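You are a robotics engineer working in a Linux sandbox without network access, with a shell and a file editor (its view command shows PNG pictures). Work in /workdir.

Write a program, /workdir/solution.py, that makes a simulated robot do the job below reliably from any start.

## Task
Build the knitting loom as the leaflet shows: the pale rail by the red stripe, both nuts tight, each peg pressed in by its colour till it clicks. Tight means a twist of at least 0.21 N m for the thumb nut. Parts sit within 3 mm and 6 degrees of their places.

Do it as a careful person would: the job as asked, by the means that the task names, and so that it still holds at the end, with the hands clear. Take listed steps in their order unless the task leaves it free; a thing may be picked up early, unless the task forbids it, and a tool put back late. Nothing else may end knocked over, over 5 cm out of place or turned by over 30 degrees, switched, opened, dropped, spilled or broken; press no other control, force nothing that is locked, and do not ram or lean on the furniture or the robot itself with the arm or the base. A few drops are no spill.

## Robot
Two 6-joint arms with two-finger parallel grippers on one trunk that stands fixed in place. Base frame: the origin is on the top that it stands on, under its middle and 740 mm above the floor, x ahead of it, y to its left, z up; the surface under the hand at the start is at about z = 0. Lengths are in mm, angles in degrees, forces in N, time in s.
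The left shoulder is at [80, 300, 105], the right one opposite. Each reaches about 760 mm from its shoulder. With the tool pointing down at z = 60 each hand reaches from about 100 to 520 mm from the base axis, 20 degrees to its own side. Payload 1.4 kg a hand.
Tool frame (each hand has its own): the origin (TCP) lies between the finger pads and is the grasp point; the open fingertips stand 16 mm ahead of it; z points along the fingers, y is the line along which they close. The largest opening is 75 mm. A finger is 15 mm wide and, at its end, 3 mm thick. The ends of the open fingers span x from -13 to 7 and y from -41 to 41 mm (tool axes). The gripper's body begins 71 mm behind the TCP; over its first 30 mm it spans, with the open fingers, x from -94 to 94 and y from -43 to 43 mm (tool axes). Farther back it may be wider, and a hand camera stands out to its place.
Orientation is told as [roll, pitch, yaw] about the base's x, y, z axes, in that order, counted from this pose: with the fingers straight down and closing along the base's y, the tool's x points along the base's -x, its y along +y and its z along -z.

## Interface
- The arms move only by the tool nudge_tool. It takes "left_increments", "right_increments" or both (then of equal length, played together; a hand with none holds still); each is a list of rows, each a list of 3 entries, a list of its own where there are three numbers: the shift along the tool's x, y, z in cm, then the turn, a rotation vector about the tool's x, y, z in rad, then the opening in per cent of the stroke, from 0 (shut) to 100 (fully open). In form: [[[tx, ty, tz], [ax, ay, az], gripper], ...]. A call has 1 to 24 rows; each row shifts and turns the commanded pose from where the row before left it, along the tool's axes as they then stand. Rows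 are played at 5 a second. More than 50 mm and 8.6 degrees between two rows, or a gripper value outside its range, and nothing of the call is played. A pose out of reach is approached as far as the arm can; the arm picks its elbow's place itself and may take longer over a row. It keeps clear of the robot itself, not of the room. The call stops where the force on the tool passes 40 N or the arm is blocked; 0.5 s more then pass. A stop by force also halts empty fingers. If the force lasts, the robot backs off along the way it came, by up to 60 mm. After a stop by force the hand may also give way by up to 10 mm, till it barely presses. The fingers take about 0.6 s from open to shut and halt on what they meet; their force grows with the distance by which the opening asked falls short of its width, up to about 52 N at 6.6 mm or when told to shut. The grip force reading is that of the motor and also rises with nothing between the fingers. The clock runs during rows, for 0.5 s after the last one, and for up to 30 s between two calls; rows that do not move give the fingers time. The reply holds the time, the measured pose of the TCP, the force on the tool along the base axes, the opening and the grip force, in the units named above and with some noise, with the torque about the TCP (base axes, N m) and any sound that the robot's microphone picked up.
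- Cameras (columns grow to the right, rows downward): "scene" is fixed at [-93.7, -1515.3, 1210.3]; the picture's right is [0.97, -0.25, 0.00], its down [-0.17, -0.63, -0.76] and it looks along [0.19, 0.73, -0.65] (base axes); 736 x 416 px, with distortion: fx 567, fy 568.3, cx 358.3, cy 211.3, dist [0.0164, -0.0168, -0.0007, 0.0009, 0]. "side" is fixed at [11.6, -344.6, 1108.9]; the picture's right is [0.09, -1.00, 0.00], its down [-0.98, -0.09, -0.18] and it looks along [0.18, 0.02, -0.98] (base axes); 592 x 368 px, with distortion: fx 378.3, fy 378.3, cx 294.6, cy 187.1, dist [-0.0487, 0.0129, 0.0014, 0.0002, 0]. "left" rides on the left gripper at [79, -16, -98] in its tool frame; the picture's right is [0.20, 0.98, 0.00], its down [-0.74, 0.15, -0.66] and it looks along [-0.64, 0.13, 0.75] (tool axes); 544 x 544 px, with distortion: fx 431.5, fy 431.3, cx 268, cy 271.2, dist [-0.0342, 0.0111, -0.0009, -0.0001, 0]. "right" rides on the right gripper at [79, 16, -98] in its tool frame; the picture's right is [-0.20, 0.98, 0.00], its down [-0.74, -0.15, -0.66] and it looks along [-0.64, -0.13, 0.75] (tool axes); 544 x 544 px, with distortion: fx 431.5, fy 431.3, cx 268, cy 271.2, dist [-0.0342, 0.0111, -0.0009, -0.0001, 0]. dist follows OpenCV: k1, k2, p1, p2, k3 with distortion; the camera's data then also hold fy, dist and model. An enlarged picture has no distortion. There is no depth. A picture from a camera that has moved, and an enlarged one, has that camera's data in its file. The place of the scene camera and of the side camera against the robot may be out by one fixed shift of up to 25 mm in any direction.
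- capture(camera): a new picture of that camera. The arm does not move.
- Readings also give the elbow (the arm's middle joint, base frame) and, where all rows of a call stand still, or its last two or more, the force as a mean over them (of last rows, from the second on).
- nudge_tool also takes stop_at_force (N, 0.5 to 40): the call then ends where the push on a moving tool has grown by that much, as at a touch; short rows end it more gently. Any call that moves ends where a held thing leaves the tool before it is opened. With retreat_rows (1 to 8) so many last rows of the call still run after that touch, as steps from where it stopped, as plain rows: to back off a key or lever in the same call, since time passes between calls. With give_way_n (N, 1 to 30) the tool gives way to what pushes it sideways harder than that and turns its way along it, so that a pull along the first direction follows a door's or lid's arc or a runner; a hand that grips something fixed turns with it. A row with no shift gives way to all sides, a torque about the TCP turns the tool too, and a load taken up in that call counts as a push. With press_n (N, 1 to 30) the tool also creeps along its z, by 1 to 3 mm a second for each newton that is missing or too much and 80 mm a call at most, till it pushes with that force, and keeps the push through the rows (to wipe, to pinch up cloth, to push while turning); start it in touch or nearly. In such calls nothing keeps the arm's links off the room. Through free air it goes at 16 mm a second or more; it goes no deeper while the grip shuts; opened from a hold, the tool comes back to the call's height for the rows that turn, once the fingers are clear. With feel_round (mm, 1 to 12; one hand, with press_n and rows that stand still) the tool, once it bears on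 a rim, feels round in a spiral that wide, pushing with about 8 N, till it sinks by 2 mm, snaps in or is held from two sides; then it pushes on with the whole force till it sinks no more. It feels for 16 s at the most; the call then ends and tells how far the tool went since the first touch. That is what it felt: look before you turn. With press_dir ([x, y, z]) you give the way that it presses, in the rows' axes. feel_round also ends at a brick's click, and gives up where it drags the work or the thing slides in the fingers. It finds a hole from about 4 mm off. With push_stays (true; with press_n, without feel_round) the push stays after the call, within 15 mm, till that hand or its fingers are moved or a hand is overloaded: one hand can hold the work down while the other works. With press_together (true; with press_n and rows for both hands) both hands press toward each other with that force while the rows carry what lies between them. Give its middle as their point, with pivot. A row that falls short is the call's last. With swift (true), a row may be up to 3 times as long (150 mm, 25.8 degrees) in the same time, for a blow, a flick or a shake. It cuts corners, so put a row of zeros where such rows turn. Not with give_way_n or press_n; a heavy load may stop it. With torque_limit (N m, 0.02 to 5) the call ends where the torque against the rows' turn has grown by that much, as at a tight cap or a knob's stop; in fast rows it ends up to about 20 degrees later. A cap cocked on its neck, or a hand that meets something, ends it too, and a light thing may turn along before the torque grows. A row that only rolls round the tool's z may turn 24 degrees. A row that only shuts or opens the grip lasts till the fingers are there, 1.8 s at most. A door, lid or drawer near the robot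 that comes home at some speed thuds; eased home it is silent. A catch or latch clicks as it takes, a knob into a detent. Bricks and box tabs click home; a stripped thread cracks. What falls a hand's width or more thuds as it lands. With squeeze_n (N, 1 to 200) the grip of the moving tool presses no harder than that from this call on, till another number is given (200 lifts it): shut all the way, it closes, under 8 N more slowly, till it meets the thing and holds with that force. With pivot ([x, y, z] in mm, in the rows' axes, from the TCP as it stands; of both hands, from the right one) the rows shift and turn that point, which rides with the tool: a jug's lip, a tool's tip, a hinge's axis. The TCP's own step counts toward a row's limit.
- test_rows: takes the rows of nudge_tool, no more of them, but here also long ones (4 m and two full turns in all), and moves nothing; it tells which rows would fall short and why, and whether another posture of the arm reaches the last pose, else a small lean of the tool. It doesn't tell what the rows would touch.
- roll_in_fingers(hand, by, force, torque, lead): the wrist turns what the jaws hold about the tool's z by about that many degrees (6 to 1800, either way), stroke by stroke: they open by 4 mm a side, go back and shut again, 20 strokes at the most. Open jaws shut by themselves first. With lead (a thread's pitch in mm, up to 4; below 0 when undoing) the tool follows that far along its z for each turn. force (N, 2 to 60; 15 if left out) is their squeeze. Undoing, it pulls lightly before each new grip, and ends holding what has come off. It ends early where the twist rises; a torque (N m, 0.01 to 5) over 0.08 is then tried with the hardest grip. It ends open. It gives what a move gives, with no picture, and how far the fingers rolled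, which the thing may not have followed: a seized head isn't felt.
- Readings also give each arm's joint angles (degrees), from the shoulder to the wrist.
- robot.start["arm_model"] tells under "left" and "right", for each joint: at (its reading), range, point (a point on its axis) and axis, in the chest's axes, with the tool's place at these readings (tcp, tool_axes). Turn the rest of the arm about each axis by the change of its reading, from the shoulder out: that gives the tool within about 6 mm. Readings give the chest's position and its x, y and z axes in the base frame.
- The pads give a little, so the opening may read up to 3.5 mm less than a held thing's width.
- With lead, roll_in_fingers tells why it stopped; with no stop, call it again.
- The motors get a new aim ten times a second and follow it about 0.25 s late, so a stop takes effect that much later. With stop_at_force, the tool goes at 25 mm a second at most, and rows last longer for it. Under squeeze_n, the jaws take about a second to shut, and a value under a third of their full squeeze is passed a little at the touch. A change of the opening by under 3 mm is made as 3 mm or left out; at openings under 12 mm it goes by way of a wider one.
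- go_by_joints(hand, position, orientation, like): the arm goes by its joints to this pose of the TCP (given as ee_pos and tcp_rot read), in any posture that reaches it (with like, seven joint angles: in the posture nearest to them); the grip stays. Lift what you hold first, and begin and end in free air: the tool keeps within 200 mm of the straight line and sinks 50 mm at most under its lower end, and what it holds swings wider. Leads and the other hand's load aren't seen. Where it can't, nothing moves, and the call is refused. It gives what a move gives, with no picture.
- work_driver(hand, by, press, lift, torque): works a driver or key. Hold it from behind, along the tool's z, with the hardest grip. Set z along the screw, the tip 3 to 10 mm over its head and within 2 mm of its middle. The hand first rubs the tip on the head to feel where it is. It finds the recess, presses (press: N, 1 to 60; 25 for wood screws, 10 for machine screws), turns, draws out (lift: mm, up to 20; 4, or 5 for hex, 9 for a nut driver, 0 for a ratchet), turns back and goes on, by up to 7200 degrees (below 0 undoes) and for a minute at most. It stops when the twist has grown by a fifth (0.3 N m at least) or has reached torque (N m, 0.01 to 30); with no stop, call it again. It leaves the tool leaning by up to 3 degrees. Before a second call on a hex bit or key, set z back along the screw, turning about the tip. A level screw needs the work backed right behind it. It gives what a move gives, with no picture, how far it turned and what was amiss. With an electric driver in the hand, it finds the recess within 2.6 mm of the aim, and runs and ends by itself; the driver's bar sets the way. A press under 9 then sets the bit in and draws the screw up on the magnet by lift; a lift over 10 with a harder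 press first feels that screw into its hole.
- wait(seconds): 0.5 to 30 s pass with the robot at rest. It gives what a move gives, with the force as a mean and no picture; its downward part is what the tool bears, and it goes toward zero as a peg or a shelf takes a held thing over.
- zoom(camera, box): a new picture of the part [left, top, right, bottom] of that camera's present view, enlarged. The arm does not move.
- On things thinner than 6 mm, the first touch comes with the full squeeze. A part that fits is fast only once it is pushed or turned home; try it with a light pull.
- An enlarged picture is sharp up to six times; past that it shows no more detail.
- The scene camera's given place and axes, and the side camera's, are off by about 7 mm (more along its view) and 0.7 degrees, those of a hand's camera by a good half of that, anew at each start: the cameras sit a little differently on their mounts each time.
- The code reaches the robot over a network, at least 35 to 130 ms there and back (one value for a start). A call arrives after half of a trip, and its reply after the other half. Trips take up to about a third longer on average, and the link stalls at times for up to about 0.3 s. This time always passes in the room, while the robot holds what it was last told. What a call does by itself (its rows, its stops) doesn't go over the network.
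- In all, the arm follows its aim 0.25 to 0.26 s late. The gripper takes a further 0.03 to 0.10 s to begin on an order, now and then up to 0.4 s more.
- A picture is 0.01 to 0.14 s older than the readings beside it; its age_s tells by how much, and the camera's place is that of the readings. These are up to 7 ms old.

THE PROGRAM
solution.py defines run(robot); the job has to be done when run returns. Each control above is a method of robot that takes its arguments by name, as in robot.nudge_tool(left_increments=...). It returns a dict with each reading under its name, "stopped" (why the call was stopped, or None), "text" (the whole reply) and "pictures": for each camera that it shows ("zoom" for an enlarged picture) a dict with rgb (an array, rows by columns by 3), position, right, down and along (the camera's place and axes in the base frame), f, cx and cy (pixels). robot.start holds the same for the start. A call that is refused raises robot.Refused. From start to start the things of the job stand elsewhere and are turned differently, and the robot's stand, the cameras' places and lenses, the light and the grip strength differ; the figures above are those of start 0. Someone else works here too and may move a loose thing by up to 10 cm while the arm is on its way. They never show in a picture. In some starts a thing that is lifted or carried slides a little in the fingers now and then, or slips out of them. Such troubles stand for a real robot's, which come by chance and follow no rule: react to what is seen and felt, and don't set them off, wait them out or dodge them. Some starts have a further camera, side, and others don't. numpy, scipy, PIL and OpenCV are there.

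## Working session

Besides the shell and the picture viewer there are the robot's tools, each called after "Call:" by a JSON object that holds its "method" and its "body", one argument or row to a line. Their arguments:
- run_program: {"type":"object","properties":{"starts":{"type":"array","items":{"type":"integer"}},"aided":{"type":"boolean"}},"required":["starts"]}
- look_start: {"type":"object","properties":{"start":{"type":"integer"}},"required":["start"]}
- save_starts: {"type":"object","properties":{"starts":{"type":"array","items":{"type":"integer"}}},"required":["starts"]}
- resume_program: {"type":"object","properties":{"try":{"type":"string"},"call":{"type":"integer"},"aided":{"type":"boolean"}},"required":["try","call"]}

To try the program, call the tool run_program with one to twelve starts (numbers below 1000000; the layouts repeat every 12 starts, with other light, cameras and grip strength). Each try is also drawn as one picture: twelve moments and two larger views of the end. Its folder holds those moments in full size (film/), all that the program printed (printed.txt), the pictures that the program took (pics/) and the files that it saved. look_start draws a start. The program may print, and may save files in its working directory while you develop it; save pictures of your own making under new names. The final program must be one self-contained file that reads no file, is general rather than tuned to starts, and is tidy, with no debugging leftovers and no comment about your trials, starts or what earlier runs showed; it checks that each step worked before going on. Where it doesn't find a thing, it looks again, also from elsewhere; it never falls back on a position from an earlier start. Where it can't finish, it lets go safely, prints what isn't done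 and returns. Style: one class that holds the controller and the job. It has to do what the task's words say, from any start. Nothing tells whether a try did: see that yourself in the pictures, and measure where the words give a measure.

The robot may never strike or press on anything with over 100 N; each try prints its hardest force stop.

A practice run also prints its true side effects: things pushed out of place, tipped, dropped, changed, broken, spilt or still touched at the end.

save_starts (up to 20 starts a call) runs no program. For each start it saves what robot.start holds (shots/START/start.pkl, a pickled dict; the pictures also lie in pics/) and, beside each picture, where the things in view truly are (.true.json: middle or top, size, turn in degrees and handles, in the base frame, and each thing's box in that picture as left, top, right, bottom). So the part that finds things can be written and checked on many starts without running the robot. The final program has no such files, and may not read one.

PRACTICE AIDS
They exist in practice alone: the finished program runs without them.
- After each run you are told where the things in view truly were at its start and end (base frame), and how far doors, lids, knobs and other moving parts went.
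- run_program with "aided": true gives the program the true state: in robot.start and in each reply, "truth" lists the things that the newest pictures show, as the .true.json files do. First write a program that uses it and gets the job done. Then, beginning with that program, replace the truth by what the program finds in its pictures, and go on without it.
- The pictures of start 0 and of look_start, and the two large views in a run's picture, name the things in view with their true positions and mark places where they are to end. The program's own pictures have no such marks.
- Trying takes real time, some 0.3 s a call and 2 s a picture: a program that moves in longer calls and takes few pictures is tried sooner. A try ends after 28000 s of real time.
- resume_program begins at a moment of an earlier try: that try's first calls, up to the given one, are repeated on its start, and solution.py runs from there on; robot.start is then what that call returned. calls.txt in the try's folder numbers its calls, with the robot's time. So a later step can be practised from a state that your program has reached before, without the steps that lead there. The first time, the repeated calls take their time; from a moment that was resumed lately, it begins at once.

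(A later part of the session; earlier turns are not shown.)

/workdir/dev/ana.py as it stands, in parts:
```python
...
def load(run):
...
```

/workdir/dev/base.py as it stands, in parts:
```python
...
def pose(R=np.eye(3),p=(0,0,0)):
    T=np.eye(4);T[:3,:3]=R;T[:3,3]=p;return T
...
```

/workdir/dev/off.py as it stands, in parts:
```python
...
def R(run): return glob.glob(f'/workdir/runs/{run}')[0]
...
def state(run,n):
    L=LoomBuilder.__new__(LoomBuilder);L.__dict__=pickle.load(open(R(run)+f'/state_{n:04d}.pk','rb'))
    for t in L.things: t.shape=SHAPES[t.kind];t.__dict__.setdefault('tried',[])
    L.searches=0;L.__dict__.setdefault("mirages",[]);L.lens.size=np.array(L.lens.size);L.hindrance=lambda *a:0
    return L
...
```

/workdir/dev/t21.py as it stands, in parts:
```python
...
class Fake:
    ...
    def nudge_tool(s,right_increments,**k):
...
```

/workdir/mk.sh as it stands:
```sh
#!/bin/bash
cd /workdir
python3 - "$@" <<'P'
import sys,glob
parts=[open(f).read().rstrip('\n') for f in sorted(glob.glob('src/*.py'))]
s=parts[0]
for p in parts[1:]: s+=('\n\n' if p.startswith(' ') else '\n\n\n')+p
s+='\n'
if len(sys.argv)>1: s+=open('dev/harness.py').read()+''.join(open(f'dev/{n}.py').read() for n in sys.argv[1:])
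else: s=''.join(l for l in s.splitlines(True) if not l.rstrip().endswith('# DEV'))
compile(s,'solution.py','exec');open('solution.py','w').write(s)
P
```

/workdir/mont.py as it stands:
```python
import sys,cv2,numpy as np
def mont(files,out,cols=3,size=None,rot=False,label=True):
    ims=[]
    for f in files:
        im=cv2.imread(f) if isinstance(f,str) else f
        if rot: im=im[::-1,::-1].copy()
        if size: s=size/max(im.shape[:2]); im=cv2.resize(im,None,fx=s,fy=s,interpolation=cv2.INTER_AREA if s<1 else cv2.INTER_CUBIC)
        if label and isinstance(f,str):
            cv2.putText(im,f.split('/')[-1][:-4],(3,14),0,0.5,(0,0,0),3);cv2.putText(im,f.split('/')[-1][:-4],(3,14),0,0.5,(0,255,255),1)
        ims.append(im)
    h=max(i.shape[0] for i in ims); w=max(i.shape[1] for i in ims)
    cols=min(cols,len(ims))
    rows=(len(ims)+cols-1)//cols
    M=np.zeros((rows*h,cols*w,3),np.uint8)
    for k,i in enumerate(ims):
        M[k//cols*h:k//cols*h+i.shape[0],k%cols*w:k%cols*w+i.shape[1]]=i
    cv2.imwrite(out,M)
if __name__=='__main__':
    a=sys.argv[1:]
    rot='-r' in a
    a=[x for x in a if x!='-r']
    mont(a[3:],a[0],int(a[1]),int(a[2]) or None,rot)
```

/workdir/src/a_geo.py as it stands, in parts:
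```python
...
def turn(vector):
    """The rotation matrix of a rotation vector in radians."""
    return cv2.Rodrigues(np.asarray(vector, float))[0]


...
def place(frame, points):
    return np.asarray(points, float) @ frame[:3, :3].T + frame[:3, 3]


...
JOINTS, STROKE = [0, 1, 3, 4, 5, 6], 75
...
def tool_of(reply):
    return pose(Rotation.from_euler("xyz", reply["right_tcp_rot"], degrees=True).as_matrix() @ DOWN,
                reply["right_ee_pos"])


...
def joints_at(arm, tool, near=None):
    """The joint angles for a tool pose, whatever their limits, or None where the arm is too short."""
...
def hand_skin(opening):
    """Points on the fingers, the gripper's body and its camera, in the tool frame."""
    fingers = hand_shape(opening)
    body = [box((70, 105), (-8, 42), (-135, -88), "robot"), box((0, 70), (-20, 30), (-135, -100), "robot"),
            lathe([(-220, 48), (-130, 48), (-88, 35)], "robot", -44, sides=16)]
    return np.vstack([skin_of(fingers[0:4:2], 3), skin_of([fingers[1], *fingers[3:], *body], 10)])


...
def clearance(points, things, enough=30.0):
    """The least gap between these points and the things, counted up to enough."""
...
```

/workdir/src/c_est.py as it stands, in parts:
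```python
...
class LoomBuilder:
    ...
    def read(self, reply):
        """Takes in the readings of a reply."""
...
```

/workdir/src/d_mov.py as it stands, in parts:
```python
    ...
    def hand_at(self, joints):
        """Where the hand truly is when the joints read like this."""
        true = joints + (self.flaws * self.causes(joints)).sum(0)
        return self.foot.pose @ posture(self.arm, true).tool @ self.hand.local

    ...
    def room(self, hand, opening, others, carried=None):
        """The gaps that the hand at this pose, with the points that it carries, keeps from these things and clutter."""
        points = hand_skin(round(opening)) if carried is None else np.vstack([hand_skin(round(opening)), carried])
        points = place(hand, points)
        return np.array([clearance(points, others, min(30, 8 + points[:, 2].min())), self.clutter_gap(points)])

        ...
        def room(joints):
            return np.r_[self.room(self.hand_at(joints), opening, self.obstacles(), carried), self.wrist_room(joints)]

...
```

Call:
{"method": "resume_program", "body": {
  "try": "040_start227",
  "call": 1035,
  "aided": true
}}

```text
start 227: the program ran to its end; ended at 1537 s after 166 calls; force stops 0; side effects: none; picture: runs/042_start227/film.png
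truly, at the start (base frame, mm): knitting loom stand middle [280.0, -150.0, 41.0], turned -90.0 degrees; pale rail middle [408.0, -187.0, 11.0], turned -88.0 degrees; dark rail middle [473.0, -135.0, 11.0], turned 93.0 degrees; clamp bar middle [169.0, 82.0, 7.0], turned -165.0 degrees; clamp bar middle [346.0, 85.0, 7.0], turned 86.0 degrees; orange loom peg middle [132.0, -185.0, 7.0], turned 85.0 degrees; teal loom peg middle [411.0, -403.0, 7.0], turned 83.0 degrees; orange loom peg middle [158.0, -372.0, 7.0], turned -4.0 degrees; teal loom peg middle [288.0, -492.0, 34.0], turned 90.0 degrees; orange loom peg middle [262.0, -596.0, 7.0], turned -85.0 degrees; teal loom peg middle [87.0, -422.0, 7.0], turned 162.0 degrees; orange loom peg middle [344.0, -336.0, 7.0], turned 138.0 degrees; teal loom peg middle [422.0, -508.0, 7.0], turned -89.0 degrees; orange loom peg middle [288.0, -450.0, 34.0], turned 90.0 degrees; teal loom peg middle [96.0, -499.0, 7.0], turned -90.0 degrees; thumb nut middle [64.0, 140.0, 8.0], turned -83.0 degrees
truly, at the end (base frame, mm): knitting loom stand middle [280.0, -150.0, 41.0], turned -90.0 degrees; pale rail middle [252.0, -151.0, 45.0], turned -90.0 degrees; dark rail middle [308.0, -151.0, 45.0], turned 90.0 degrees; clamp bar middle [279.0, -20.0, 63.0], turned 90.0 degrees; clamp bar middle [279.0, -279.0, 63.0], turned 90.0 degrees; orange loom peg middle [254.0, -50.0, 69.0], turned -111.0 degrees; orange loom peg middle [252.0, -231.0, 73.0], turned -179.0 degrees; teal loom peg middle [308.0, -231.0, 72.0], turned 172.0 degrees; orange loom peg middle [252.0, -150.0, 74.0], turned -136.0 degrees; teal loom peg middle [308.0, -151.0, 72.0], turned -157.0 degrees; teal loom peg middle [252.0, -190.0, 73.0], turned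 -161.0 degrees; teal loom peg middle [279.0, -58.0, 27.0], turned 28.0 degrees; thumb nut middle [280.0, -20.0, 77.0], turned 49.0 degrees; thumb nut middle [280.0, -280.0, 77.0], turned -134.0 degrees; peg holder middle [266.0, -450.0, 9.0], turned -90.0 degrees
(1036, 11.8, 109.1, []) ([252.0, -150.0, 76.0], 0)
(1037, 11.9, 107.9, []) ([252.0, -150.0, 75.0], 0)
(1038, 11.9, 105.4, ['heard: snap']) ([252.0, -150.0, 73.0], 1)
(1039, 8.3, 105.1, []) ([252.0, -150.0, 72.0], 1)
(1040, -0.4, 105.7, []) ([252.0, -150.0, 72.0], 1)
(1041, -2.1, 134.7, []) ([252.0, -150.0, 72.0], 1)
(1117, -1.6, 87.9, []) ([252.0, -150.0, 72.0], 0)
(1143, -2.6, 136.7, []) ([252.0, -151.0, 72.0], 0)
(1210, -2.2, 88.4, []) ([253.0, -149.0, 74.0], 4)
(1239, 2.2, 167.0, []) ([252.0, -150.0, 74.0], 2)
```

```bash
cd /workdir && cp final_039.keep solution.py
```

```text
(no output)
```

```bash
cd /workdir && cat > dev/pk.py <<'P'
def main(robot):
    log = _pk.load(open('/workdir/runs/040_start227/log.pkl', 'rb')); old = None
    for i in range(1144, 1214):
        n, k, _ = log[i]
        if n != 'nudge_tool': continue
        r = robot.nudge_tool(**k); out = []
        for t in robot.capture(camera='scene').get('truth') or []:
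            if 'peg' in t['name'] and abs(t['centre'][0] - 252) < 8 and t['centre'][2] > 60: out.append((t['centre'], t['tilt']))
        if out != old: print(i + 1, len(k['right_increments']), r['right_force'], r['right_ee_pos'], r['right_tcp_rot'], [o for o in out if o not in (old or [])])
        old = out
P
./mk.sh pk; cat > dev/t46.py <<'P'
exec(open('/workdir/dev/off.py').read())
run='040_start227';L=state(run,1144);log=pickle.load(open(R(run)+'/log.pkl','rb'));last=None
peg=[t for t in L.things if t.seat==(0,0) and t.parent.kind=='pale']
for i,(n,k,r) in enumerate(log):
    if n=='nudge_tool' and 1144<=i<1214:
        T=tool_of(last);q=np.array(last['right_joint angles'])[JOINTS];g=[]
        for t,a,_ in k['right_increments']:
            T=T@pose(turn(a),10*np.array(t));q=joints_at(L.arm,T,q);g.append(round(L.room(L.hand_at(q),r['right_width'],peg)[0] if 0 else clearance(place(L.hand_at(q),hand_skin(round(r['right_width']))),peg,40)))
        if min(g)<25: print(i+1,g)
    if 'right_ee_pos' in r: last=r
P
python3 dev/t46.py
```

```text
1170 [40, 40, 40, 40, 40, 40, 40, 40, 40, 40, 40, 35, 30, 26, 23, 22, 23, 25, 28, 28, 28, 28, 28, 27]
1171 [27, 23, 20, 17, 13, 11, 12, 15, 19, 22, 25, 27, 29, 30, 31, 31, 29, 29, 29, 29, 29]
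1181 [11, 11]
1183 [19, 19, 16, 11, 4, -4, 2, 8, 12, 16, 18, 18, 14, 7, 2, 13, 24, 33, 39, 40, 40, 40, 40, 40]
```

Call:
{"method": "resume_program", "body": {
  "try": "040_start227",
  "call": 1144,
  "aided": true
}}

```text
start 227: the program ran to its end; ended at 1526 s after 88 calls; force stops 0; side effects: kb peg1 is still touched; picture: runs/043_start227/film.png
truly, at the start (base frame, mm): knitting loom stand middle [280.0, -150.0, 41.0], turned -90.0 degrees; pale rail middle [408.0, -187.0, 11.0], turned -88.0 degrees; dark rail middle [473.0, -135.0, 11.0], turned 93.0 degrees; clamp bar middle [169.0, 82.0, 7.0], turned -165.0 degrees; clamp bar middle [346.0, 85.0, 7.0], turned 86.0 degrees; orange loom peg middle [132.0, -185.0, 7.0], turned 85.0 degrees; teal loom peg middle [411.0, -403.0, 7.0], turned 83.0 degrees; orange loom peg middle [158.0, -372.0, 7.0], turned -4.0 degrees; teal loom peg middle [288.0, -492.0, 34.0], turned 90.0 degrees; orange loom peg middle [262.0, -596.0, 7.0], turned -85.0 degrees; teal loom peg middle [87.0, -422.0, 7.0], turned 162.0 degrees; orange loom peg middle [344.0, -336.0, 7.0], turned 138.0 degrees; teal loom peg middle [422.0, -508.0, 7.0], turned -89.0 degrees; orange loom peg middle [288.0, -450.0, 34.0], turned 90.0 degrees; teal loom peg middle [96.0, -499.0, 7.0], turned -90.0 degrees; thumb nut middle [64.0, 140.0, 8.0], turned -83.0 degrees
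truly, at the end (base frame, mm): knitting loom stand middle [280.0, -150.0, 41.0], turned -90.0 degrees; pale rail middle [252.0, -151.0, 45.0], turned -90.0 degrees; dark rail middle [308.0, -151.0, 45.0], turned 90.0 degrees; clamp bar middle [279.0, -20.0, 63.0], turned 90.0 degrees; clamp bar middle [279.0, -279.0, 63.0], turned 90.0 degrees; orange loom peg middle [252.0, -69.0, 92.0], turned -104.0 degrees; teal loom peg middle [308.0, -71.0, 73.0], turned -126.0 degrees; orange loom peg middle [252.0, -231.0, 73.0], turned -179.0 degrees; teal loom peg middle [308.0, -231.0, 72.0], turned 172.0 degrees; orange loom peg middle [253.0, -149.0, 74.0], turned -136.0 degrees; teal loom peg middle [308.0, -151.0, 72.0], turned -157.0 degrees; orange loom peg middle [308.0, -111.0, 72.0], turned -147.0 degrees; teal loom peg middle [253.0, -190.0, 73.0], turned -161.0 degrees; orange loom peg middle [308.0, -191.0, 73.0], turned 170.0 degrees; teal loom peg middle [252.0, -110.0, 72.0], turned -157.0 degrees; thumb nut middle [280.0, -20.0, 77.0], turned 49.0 degrees
1149 2 [0.2, 0.5, -1.1] [251.7, -111.6, 137.4] [0.3, -14.5, 53.0] [([252.0, -231.0, 73.0], 0), ([252.0, -151.0, 73.0], 0), ([252.0, -191.0, 73.0], 0), ([252.0, -110.0, 72.0], 0)]
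1183 24 [-0.6, -3.3, -0.7] [154.3, -86.3, 69.1] [0.7, -3.6, 96.0] [([253.0, -149.0, 74.0], 5), ([253.0, -189.0, 73.0], 4), ([253.0, -109.0, 72.0], 4)]
1205 3 [0.0, 0.6, -3.9] [352.3, -104.5, 52.1] [0.9, -2.8, 1.8] [([253.0, -190.0, 73.0], 4)]
1206 3 [5.6, 2.2, -0.5] [343.4, -105.1, 66.3] [0.8, -4.9, 1.6] [([253.0, -149.0, 74.0], 4)]
1207 2 [5.0, 1.7, 1.4] [335.1, -104.7, 71.8] [0.7, -7.2, 1.6] [([253.0, -109.0, 72.0], 3)]
1208 2 [4.6, 3.6, 0.8] [325.5, -104.5, 74.3] [0.8, -7.9, 1.5] [([253.0, -110.0, 72.0], 3)]
1209 4 [-5.2, -3.8, -1.6] [345.4, -107.7, 87.8] [0.5, -7.4, 2.0] [([253.0, -190.0, 73.0], 3), ([252.0, -110.0, 72.0], 3)]
1212 20 [3.4, 4.2, 0.9] [252.7, -66.3, 140.3] [-0.6, -9.2, 51.6] [([253.0, -71.0, 107.0], 1)]
1214 2 [0.5, 0.8, 1.1] [251.9, -65.2, 125.2] [-0.1, -9.1, 52.3] [([252.0, -69.0, 92.0], 1)]
```

```bash
cd /workdir && cp final_039.keep solution.py
```

```text
(no output)
```

```bash
cd /workdir && ls && cat mk.sh && wc -l src/* && cat src/d_mov.py
```

```text
dev
final_036.keep
final_039.keep
keep39
mk.sh
mont.py
nt.sh
ov.sh
pics
res.sh
runs
shots
solution.py
src
start0
tb.sh
truth.py
v
#!/bin/bash
cd /workdir
python3 - "$@" <<'P'
import sys,glob
parts=[open(f).read().rstrip('\n') for f in sorted(glob.glob('src/*.py'))]
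s=parts[0]
for p in parts[1:]: s+=('\n\n' if p.startswith(' ') else '\n\n\n')+p
s+='\n'
if len(sys.argv)>1: s+=open('dev/harness.py').read()+''.join(open(f'dev/{n}.py').read() for n in sys.argv[1:])
else: s=''.join(l for l in s.splitlines(True) if not l.rstrip().endswith('# DEV'))
compile(s,'solution.py','exec');open('solution.py','w').write(s)
P
   522 src/a_geo.py
   434 src/b_vis.py
   223 src/c_est.py
   221 src/d_mov.py
   147 src/e_plan.py
   401 src/f_job.py
  1948 total
    def picture(self, close=None):
        """A new picture of the hand's camera; with close, enlarged round that point."""
        if close is None:
            return developed(self.robot.capture(camera="right")["pictures"]["right"], self.grey)
        self.lens.camera = self.camera.pose
        middle = np.clip(project(self.lens, close), 110, self.lens.size - 110).astype(int)
        reply = self.robot.zoom(camera="right", box=np.r_[middle - 110, middle + 110].tolist())
        return developed(reply["pictures"]["zoom"], self.grey)

    def look(self, kinds=(), close=None):
        view = self.picture(close)
        self.study(view, kinds)
        self.record(view)  # DEV
        return view

    def survey(self):
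        """Looks all round; learns the arm's errors, where the kit lies and where other things stand."""
        views = []
        for joints in VIEWS:
            self.travel(self.hand_at(joints))
            views.append(self.picture())
            views[-1].reply = self.reply
        self.track(views[-1], self.hand)
        for kinds, view in product((["stand"], ["holder", *RAILS, "bar", "nut"], PEGS), views):
            self.read(view.reply)
            view.fits = []  # DEV
            self.study(view, kinds)
        cells = []
        for view in views:
            self.read(view.reply)
            self.record(view)  # DEV
            cells.append(bare_table_in(view, [self.fixtures, *self.besides()]))
        shown, bare = np.any(cells, axis=0)
        self.clutter = clutter_gaps(shown & ~bare, self.things)
        note('survey', {k: len(self.all_of(k)) for k in COUNT})  # DEV

    def shows(self, hand, points, things):
        """Which of these points the camera would see among the things, with the hand at this pose."""
        self.lens.camera = hand @ self.camera.local
        return in_sight(self.lens, points, things, 30)

    def search(self, kind, found, near):
        """Looks for things of a kind until found() holds, always from where most unseen table near this place shows."""
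        spots = TABLE[::4, ::4].reshape(-1, 3) + 9 * EZ
        spots = spots[norm(spots - self.arm.points[0], axis=1) < 620]
        worth, lookouts = 0.01 + np.exp(-norm(spots - near, axis=1) / 60), []
        for bearing, bend, roll in product(range(-80, 81, 16), (TUCKED, NEAR, FAR), range(-108, 109, 36)):
            hand = self.hand_at(np.array([bearing * (1 - 0.04 * (self.searches % 4)), *bend[:4], roll]))
            sight = self.shows(hand, spots, [thing("hand", hand, self.hand.shape), *self.obstacles()])
            lookouts.append((hand, sight * np.minimum(330 / norm(spots - self.lens.camera[:3, 3], axis=1), 1) ** 2))
        for _ in range(30):
            hand, sight = lookouts.pop(np.argmax([sight @ worth for _, sight in lookouts]))
            if self.room(hand, STROKE, self.obstacles()).min() > 15 and not self.hindrance([hand]):
                self.travel(hand)
                self.look([kind])
                if found():
                    return True
                worth *= 1 - 0.75 * sight
        self.searches += 1
        return False

    # ------------------------------------------------------------ moving

    def hand_at(self, joints):
        """Where the hand truly is when the joints read like this."""
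        true = joints + (self.flaws * self.causes(joints)).sum(0)
        return self.foot.pose @ posture(self.arm, true).tool @ self.hand.local

    def joints_for(self, hand, near=None, margin=4):
        """The joint readings that truly put the hand at this pose, or None if it is out of reach."""
        joints = true = joints_at(self.arm, inverse(self.foot.pose) @ hand @ inverse(self.hand.local), near)
        if true is None:
            return None
        for _ in range(2):
            joints = true - (self.flaws * self.causes(joints)).sum(0)
        low, high = self.arm.limits
        return joints if (joints > low + margin).all() and (joints < high - margin).all() else None

    def reach(self, hand, near=None):
        joints = self.joints_for(hand, near, 0)
        if joints is None:
            raise RuntimeError("a pose is out of reach")
        return joints

    def command_for(self, joints):
        return posture(self.arm, np.clip(joints + self.lead, *self.arm.limits)).tool

    def rows_for(self, path):
        return rows_through([self.sent, *map(self.command_for, path)], self.opening)

    def left_joints(self):
        return np.array(self.reply["left_joint angles"])[JOINTS]

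    def make_way(self):
        """Folds the left arm up, out of the right one's way."""
        arm = arm_of(self.robot.start, "left")
        tools = [posture(arm, joints).tool for joints in np.linspace(self.left_joints(), FOLDED, 25)]
        self.read(self.robot.nudge_tool(left_increments=rows_through(tools, STROKE)))

    def play(self, path, **options):
        """Sends the arm through these joint angles, five a second."""
        for first in range(0, len(path), 24):
            part = path[first:first + 24]
            self.read(self.robot.nudge_tool(right_increments=self.rows_for(part), **options))
            self.aim, self.sent = part[-1], self.command_for(part[-1])
            self.heard += self.reply["text"]
            if self.reply["stopped"] or "out of reach" in self.reply["text"]:
                self.aim, self.sent = self.joints, tool_of(self.reply)
                raise RuntimeError(self.reply["stopped"] or "the arm fell short of a pose")

    def hindrance(self, hands, opening=None):
        """The risk that the robot itself keeps the arm from these poses; it is asked with the fingers so open."""
        if opening and not self.held and not -4 < self.opening - opening < 20:
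            self.set_fingers(opening)
        for margin, risk in ((8, 0), (3, DETOUR)):
            beside = [shifted(hand, margin * way) for hand in hands[:2] for way in (EX, EY, -EX, -EY)]
            goals = [self.joints_for(hand, margin=0) for hand in beside + hands]
            if all(goal is not None for goal in goals):
                ends = [np.r_[np.clip(joints[0], -70, 70), AFIELD] for joints in (self.aim, goals[0])]
                rows = self.rows_for([*np.linspace(*ends, 4), self.raised(goals[0], 130), *goals])
                if "would meet" not in self.robot.test_rows(right_increments=rows)["text"]:
                    return risk
        return np.inf

    def between(self, start, end, pace=1.0):
        """Even steps from one posture to another, short enough for a row each."""
        tools = [posture(self.arm, joints).tool for joints in np.linspace(start, end, 5)]
        twists = np.array([twist_between(*pair) for pair in zip(tools, tools[1:])])
        rows = 4 * max(norm(twists[:, :3], axis=1).max() / 40, norm(twists[:, 3:], axis=1).max() / 0.135) / pace
        return list(np.linspace(start, end, 1 + int(np.ceil(rows)))[1:])

    def raised(self, joints, height):
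        """The posture with the hand lifted to this height; it tips outward only where the wrist is at its end."""
        lifted, state = joints.copy(), posture(self.arm, joints)
        goal = state.points[3] + EZ * max(height - state.tool[2, 3], 0)
        for _ in range(6):
            rates = np.radians(np.cross(state.axes[1:3], state.points[3] - state.points[1:3]).T)
            lifted[1:3] += np.clip(np.linalg.lstsq(rates, goal - state.points[3], rcond=0.1)[0], -15, 15)
            state = posture(self.arm, lifted)
        lifted[3] = min(joints[1:4].sum() - lifted[1:3].sum(), max(joints[3], 86))
        return lifted

    def rise(self, by):
        self.play(self.between(self.aim, self.raised(self.aim, min(self.hand.pose[2, 3] + by, 150)), 0.3))

    def clutter_gap(self, points):
        cells = np.clip((points - TABLE[0, 0])[:, :2] / CELL, 0, np.array(self.clutter.shape) - 1).astype(int)
        return np.maximum(self.clutter[tuple(cells.T)], points[:, 2] - CLUTTER_TOP).min()

    def room(self, hand, opening, others, carried=None):
        """The gaps that the hand at this pose, with the points that it carries, keeps from these things and clutter."""
        points = hand_skin(round(opening)) if carried is None else np.vstack([hand_skin(round(opening)), carried])
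        points = place(hand, points)
        return np.array([clearance(points, others, min(30, 8 + points[:, 2].min())), self.clutter_gap(points)])

    def wrist_room(self, joints):
        """The gap that the motor which juts out of the wrist keeps from everything."""
        state = posture(self.arm, joints)
        motor = state.points[4:5] - 30 * state.axes[4]
        return min(clearance(motor, self.obstacles(), 70), self.clutter_gap(motor + 40 * EZ)) - 40

    def carried(self):
        return place(self.held.local, thing_skin(self.held.kind)) if self.held else None

    def travel(self, hand):
        """Takes the hand to a pose in free air by the lowest way that has room."""
        goal, carried, opening = self.reach(hand), self.carried(), max(self.opening, self.width)

        def room(joints):
            return np.r_[self.room(self.hand_at(joints), opening, self.obstacles(), carried), self.wrist_room(joints)]

        needed, ways = np.minimum(18, np.minimum(room(self.aim), room(goal)) - 2), []
        for height in range(40, 221, 10 if self.held else 20):
            start, end = self.raised(self.aim, height), self.raised(goal, height)
            least = np.min([needed, *map(room, self.between(start, end, 0.5))], axis=0)
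            ways.append(((needed - least) @ (1, 0.1, 0.1) + height / 100, start, end))
            if (least >= needed).all():
                break
        _, start, end = min(ways, key=lambda way: way[0])
        pace = 0.6 if self.held else 1
        path = [self.aim, *self.between(self.aim, start, 0.7 * pace), *self.between(start, end, pace),
                *self.between(end, goal, 0.7 * pace)]
        self.lead = np.zeros(6)
        self.play([*path[1:-1], (path[-2:][0] + 3 * goal) / 4, goal, goal])
        self.sent = self.command_for((goal + self.joints) / 2)

    def line(self, hand, speed=60):
        """Moves the hand straight to a pose, at this many mm a second."""
        start, path = self.hand_at(self.aim), [self.aim]
        twist = twist_between(start, hand)
        rows = 1 + int(max(5 * norm(twist[:3]) / speed, norm(twist[3:]) / 0.12))
        for row in range(rows):
            path.append(self.reach(twisted(start, twist * (row + 1) / rows), path[-1]))
        self.lead = np.clip(self.lead + 3 * (path[-1] - path[0]) * DRAG, -DRAG, DRAG)
        self.play(path[1:])

    def settle(self, hand, point=(0, 0, 0), tolerance=0.7):
        """Shakes the friction out of the joints until this point of the tool is where the pose puts it."""
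        self.lead = np.zeros(6)
        for trust in (1, 0.6, 0.5, 0.4, 0.4, 0.4):
            goal = self.reach(hand, self.aim)
            self.play(self.between(self.aim, goal, 0.5)[:-1] + [goal + STICTION * swing for swing in WIGGLE])
            self.sent = self.command_for(goal + trust * (self.joints - goal))
            if norm((place(self.hand.pose, point) - place(hand, point)) * (1, 1, 0.6)) < tolerance:
                break

    def relax(self):
        """Takes the command back to where the arm is, so that it presses on nothing."""
        self.lead = np.zeros(6)
        self.play(self.between(self.aim, self.joints, 0.5))

    def set_fingers(self, opening, squeeze=200):
        self.opening = opening
        self.play([self.aim] * 2, squeeze_n=squeeze)

    def creep(self, hand):
        """A short straight move, after which the command makes up for what the moving joints missed."""
        before = self.aim
        self.line(hand, 20)
        moving = np.clip(abs(self.aim - before) / 0.5, 0, 1)
        self.sent = self.command_for(self.aim + 0.7 * moving * (self.joints - self.aim))
```

```bash
cd /workdir && cat src/e_plan.py
```

```text
    # ------------------------------------------------------------ choosing how

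    def strain(self, hands, roll=0):
        """How awkward the worst of these poses is: by the wrist's roll, a stretched elbow and a cramped wrist."""
        worst, joints = 0, None
        for hand in hands:
            joints = self.joints_for(hand, joints)
            if joints is None or joints[2] < 33:
                return np.inf
            cramp = max(18 - self.wrist_room(joints), 0) ** 2 / 30
            worst = max(worst, ((joints[5] - roll) / 100) ** 2 + max(50 - joints[2], 0) / 6 + cramp)
        return worst

    def risk(self, item, grip, others):
        """How risky a grip is among these things; it also settles how far the fingers open for it."""
        strain = self.strain([hand_on(item, grip, back) for back in (0, HOVER)])
        if strain == np.inf:
            return strain
        choices = []
        for play in (7, 5, 3.5, 2.5):
            rooms = [self.room(hand_on(item, grip, back), grip.width + 2 * play, others) for back in (0, 8, 20)]
            choices.append((min(play, np.min(rooms, axis=0)[0]), play))
            if choices[-1][0] > play - 1:
                break
        gap, play = max(choices, key=lambda choice: choice[0] + choice[1] / 5)
        grip.opening = grip.width + 2 * play
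        gap = min(gap, self.room(hand_on(item, grip, HOVER), STROKE, others)[0] - 4,
                  *(self.room(hand_on(item, grip), grip.width + rest, others)[0] for rest in (0, play)))
        if gap < -np.clip(self.mishaps - 1, 1, 4):
            return np.inf
        spot = place(item.pose, [grip.spot]) + 5 * EZ
        hidden = sum(not self.shows(hand_on(item, grip, back), spot, others)[0] for back in (HOVER, 22))
        return grip.cost + strain + 2 * hidden + 0.5 * max(5.5 - gap, 0) ** 2 + max(25 - rooms[0][1], 0) ** 2 / 60

    def best_grip(self, items, others, direct=False):
        """The least risky way to take one of these parts from among the other things."""
        options = [(DETOUR * (not grip.direct) + min(item.missed, 3) + lies(item)
                    + 3 * sum(alike(grip, failed) for failed in item.tried), item, grip)
                   for item in items for grip in grips_for(item) if grip.direct or not direct]
        best = Record(risk=np.inf, item=None, grip=None)
        for extra, item, grip in sorted(options, key=lambda option: option[0] + option[2].cost):
            if extra + grip.cost < best.risk - 0.1:
                risk = extra + self.risk(item, grip, [other for other in others if other is not item])
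                if risk < best.risk:
                    risk += self.hindrance([hand_on(item, grip, back) for back in (HOVER, -3)], grip.opening)
                if risk < best.risk:
                    best = Record(risk=risk, item=item, grip=grip)
        return best

    def best_pick(self, kind):
        """What to take next and how: a part of this kind, unless another has to be laid aside first.

        That is one which the growing loom would hem in, or one which hems in the part that is needed.
        """
        stand, others = self.all_of("stand")[0], self.obstacles()
        small = [item for item in self.loose("bar", "nut", *PEGS) if not item.seat and len(item.tried) < 3]
        for item in small:
            if clearance(middle_of(item)[None], [stand], 90) < 90:
                later = self.best_grip([item], [*others, *finished_loom(stand)])
                now = self.best_grip([item], others) if later.risk > HARD else later
                if now.risk < later.risk - DETOUR:
                    return now
        wanted = self.best_grip(self.loose(kind), others)
        for item in small if wanted.risk > HARD else []:
            if item.kind != kind and any(distance(item, part) < 90 for part in self.loose(kind)):
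                aside = self.best_grip([item], others)
                if aside.risk + self.best_grip(self.loose(kind), self.obstacles(item)).risk < wanted.risk:
                    return aside
        return wanted

    def best_seating(self, step, parent):
        """Which way round the held part goes to its place."""
        def risk(goal):
            hands = [self.hand_over(goal, height) for height in (0, step.entry + 25)]
            gap = self.room(hands[0], self.width + 12, self.obstacles())[0]
            return self.strain(hands, -70 * (step.kind == "nut")) + max(6 - gap, 0) / 2

        return min((goal_of(step, parent, heading) for heading in step.headings), key=risk)

    def laying_poses(self):
        """The hand's poses that set its part down at the origin: as it is, or so that a tipped one rolls on."""
        def lowest(hand, points):
            return place(hand, points)[:, 2].min()

        item, carried, fingers, hands = self.held, self.carried(), hand_skin(round(self.width)), [self.hand.pose]
        if tipped(item):
            axis = self.hand.pose[:3, 1] if item.kind == "nut" else item.pose[:3, 0]
            hands = [pose(turn_about(axis, angle)) @ self.hand.pose for angle in range(-90, 91, 2)]
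            hands = [hand for hand in hands if hand[2, 2] < -0.46 and lowest(hand, fingers) > lowest(hand, carried) + 1]
            best = max((hand @ item.local)[2, 2] for hand in hands)
            hands = [hand for hand in (hands[0], hands[-1]) if (hand @ item.local)[2, 2] > best - 0.1]
        return [shifted(hand, -np.r_[middle_of(thing(item.kind, hand @ item.local))[:2],
                                     min(lowest(hand, carried), lowest(hand, fingers) - 1)]) for hand in hands]

    def best_resting_place(self):
        """The hand's pose that lays the held part on free table, where it is easy to take again."""
        item, carried, poses = self.held, self.carried(), self.laying_poses()
        fine = 3 if item.kind in RAILS else 1
        spots = [place(level((*self.arm.points[0, :2], 0), bearing), EX * reach)
                 for bearing in range(-80, 81, 8) for reach in range(210, 421, 30 // fine)]
        others = self.obstacles()
        if item.kind not in RAILS:
            others += [part for stand in self.all_of("stand") for part in finished_loom(stand)]
        best = Record(risk=np.inf, hand=None)
        for spot in sorted(spots, key=lambda spot: norm(spot - middle_of(item))):
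            way = norm(spot - middle_of(item)) / 100
            if way + 1.5 > best.risk or clearance(spot[None] + 5 * EZ, others, 50) < 35:
                continue
            for heading, centred in product(range(0, 360, 20 // fine), poses):
                hand = level(spot, heading) @ centred
                if clearance(place(hand, carried[::fine]), others) < 18:
                    continue
                hands = [hand @ pose(at=-HOVER * EZ), hand]
                risk = way + self.strain(hands)
                if risk < best.risk:
                    rooms = np.min([self.room(hand, self.width + play, others, carried) for play in (0, 14)], axis=0)
                    risk += np.maximum((8, 20) - rooms, 0) @ (1.5, 1)
                if risk < min(best.risk, HARD):
                    laid = thing(item.kind, resting(item.kind, hand @ item.local))
                    risk += self.best_grip([laid], others, not tipped(laid)).risk - lies(laid) - DETOUR * tipped(laid)
                    if risk < best.risk and not self.hindrance(hands):
                        best = Record(risk=risk, hand=hand)
        if best.hand is None:
            raise RuntimeError("there is no free place on the table")
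        note('place risk', best.risk)  # DEV
        return best.hand

    def swivel_way(self, lane):
        """The hand's poses that hook the held peg's tip under a rail and lift its head till it hangs."""
        stand, head = self.all_of("stand")[0], place(self.held.local, EZ * PEG_HEAD)
        lowest = 12 - PEG_HEAD * self.held.local[2, 2]
        return [stand.pose @ lane @ pose(facing(90, lean), (0, PIN_Y + 13 + away, max(height, lowest))) @ pose(at=-head)
                for away, height, lean in SWIVEL]

    def best_lane(self):
        """Where along the rails, and on which side, the held peg is stood up."""
        def risk(lane):
            way, others = self.swivel_way(lane), self.obstacles()
            gaps = np.min([self.room(hand, self.width, others, self.carried()) for hand in way[:2]]
                          + [self.room(hand, self.width, others) for hand in way[2:-3]], axis=0)
            squeeze = np.maximum((9, 20) - gaps, 0) @ (1, 0.1) + max(2 - self.room(way[-2], self.width, others)[0], 0)
            return self.strain(way) + squeeze + norm((way[0] - self.hand.pose)[:3, 3]) / 300

        for lane in sorted((level((x, 0, 0), side) for x in range(-80, 81, 20) for side in (0, 180)), key=risk):
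            if not self.hindrance(self.swivel_way(lane)):
                return lane
        raise RuntimeError("there is no room to stand a peg up")
```

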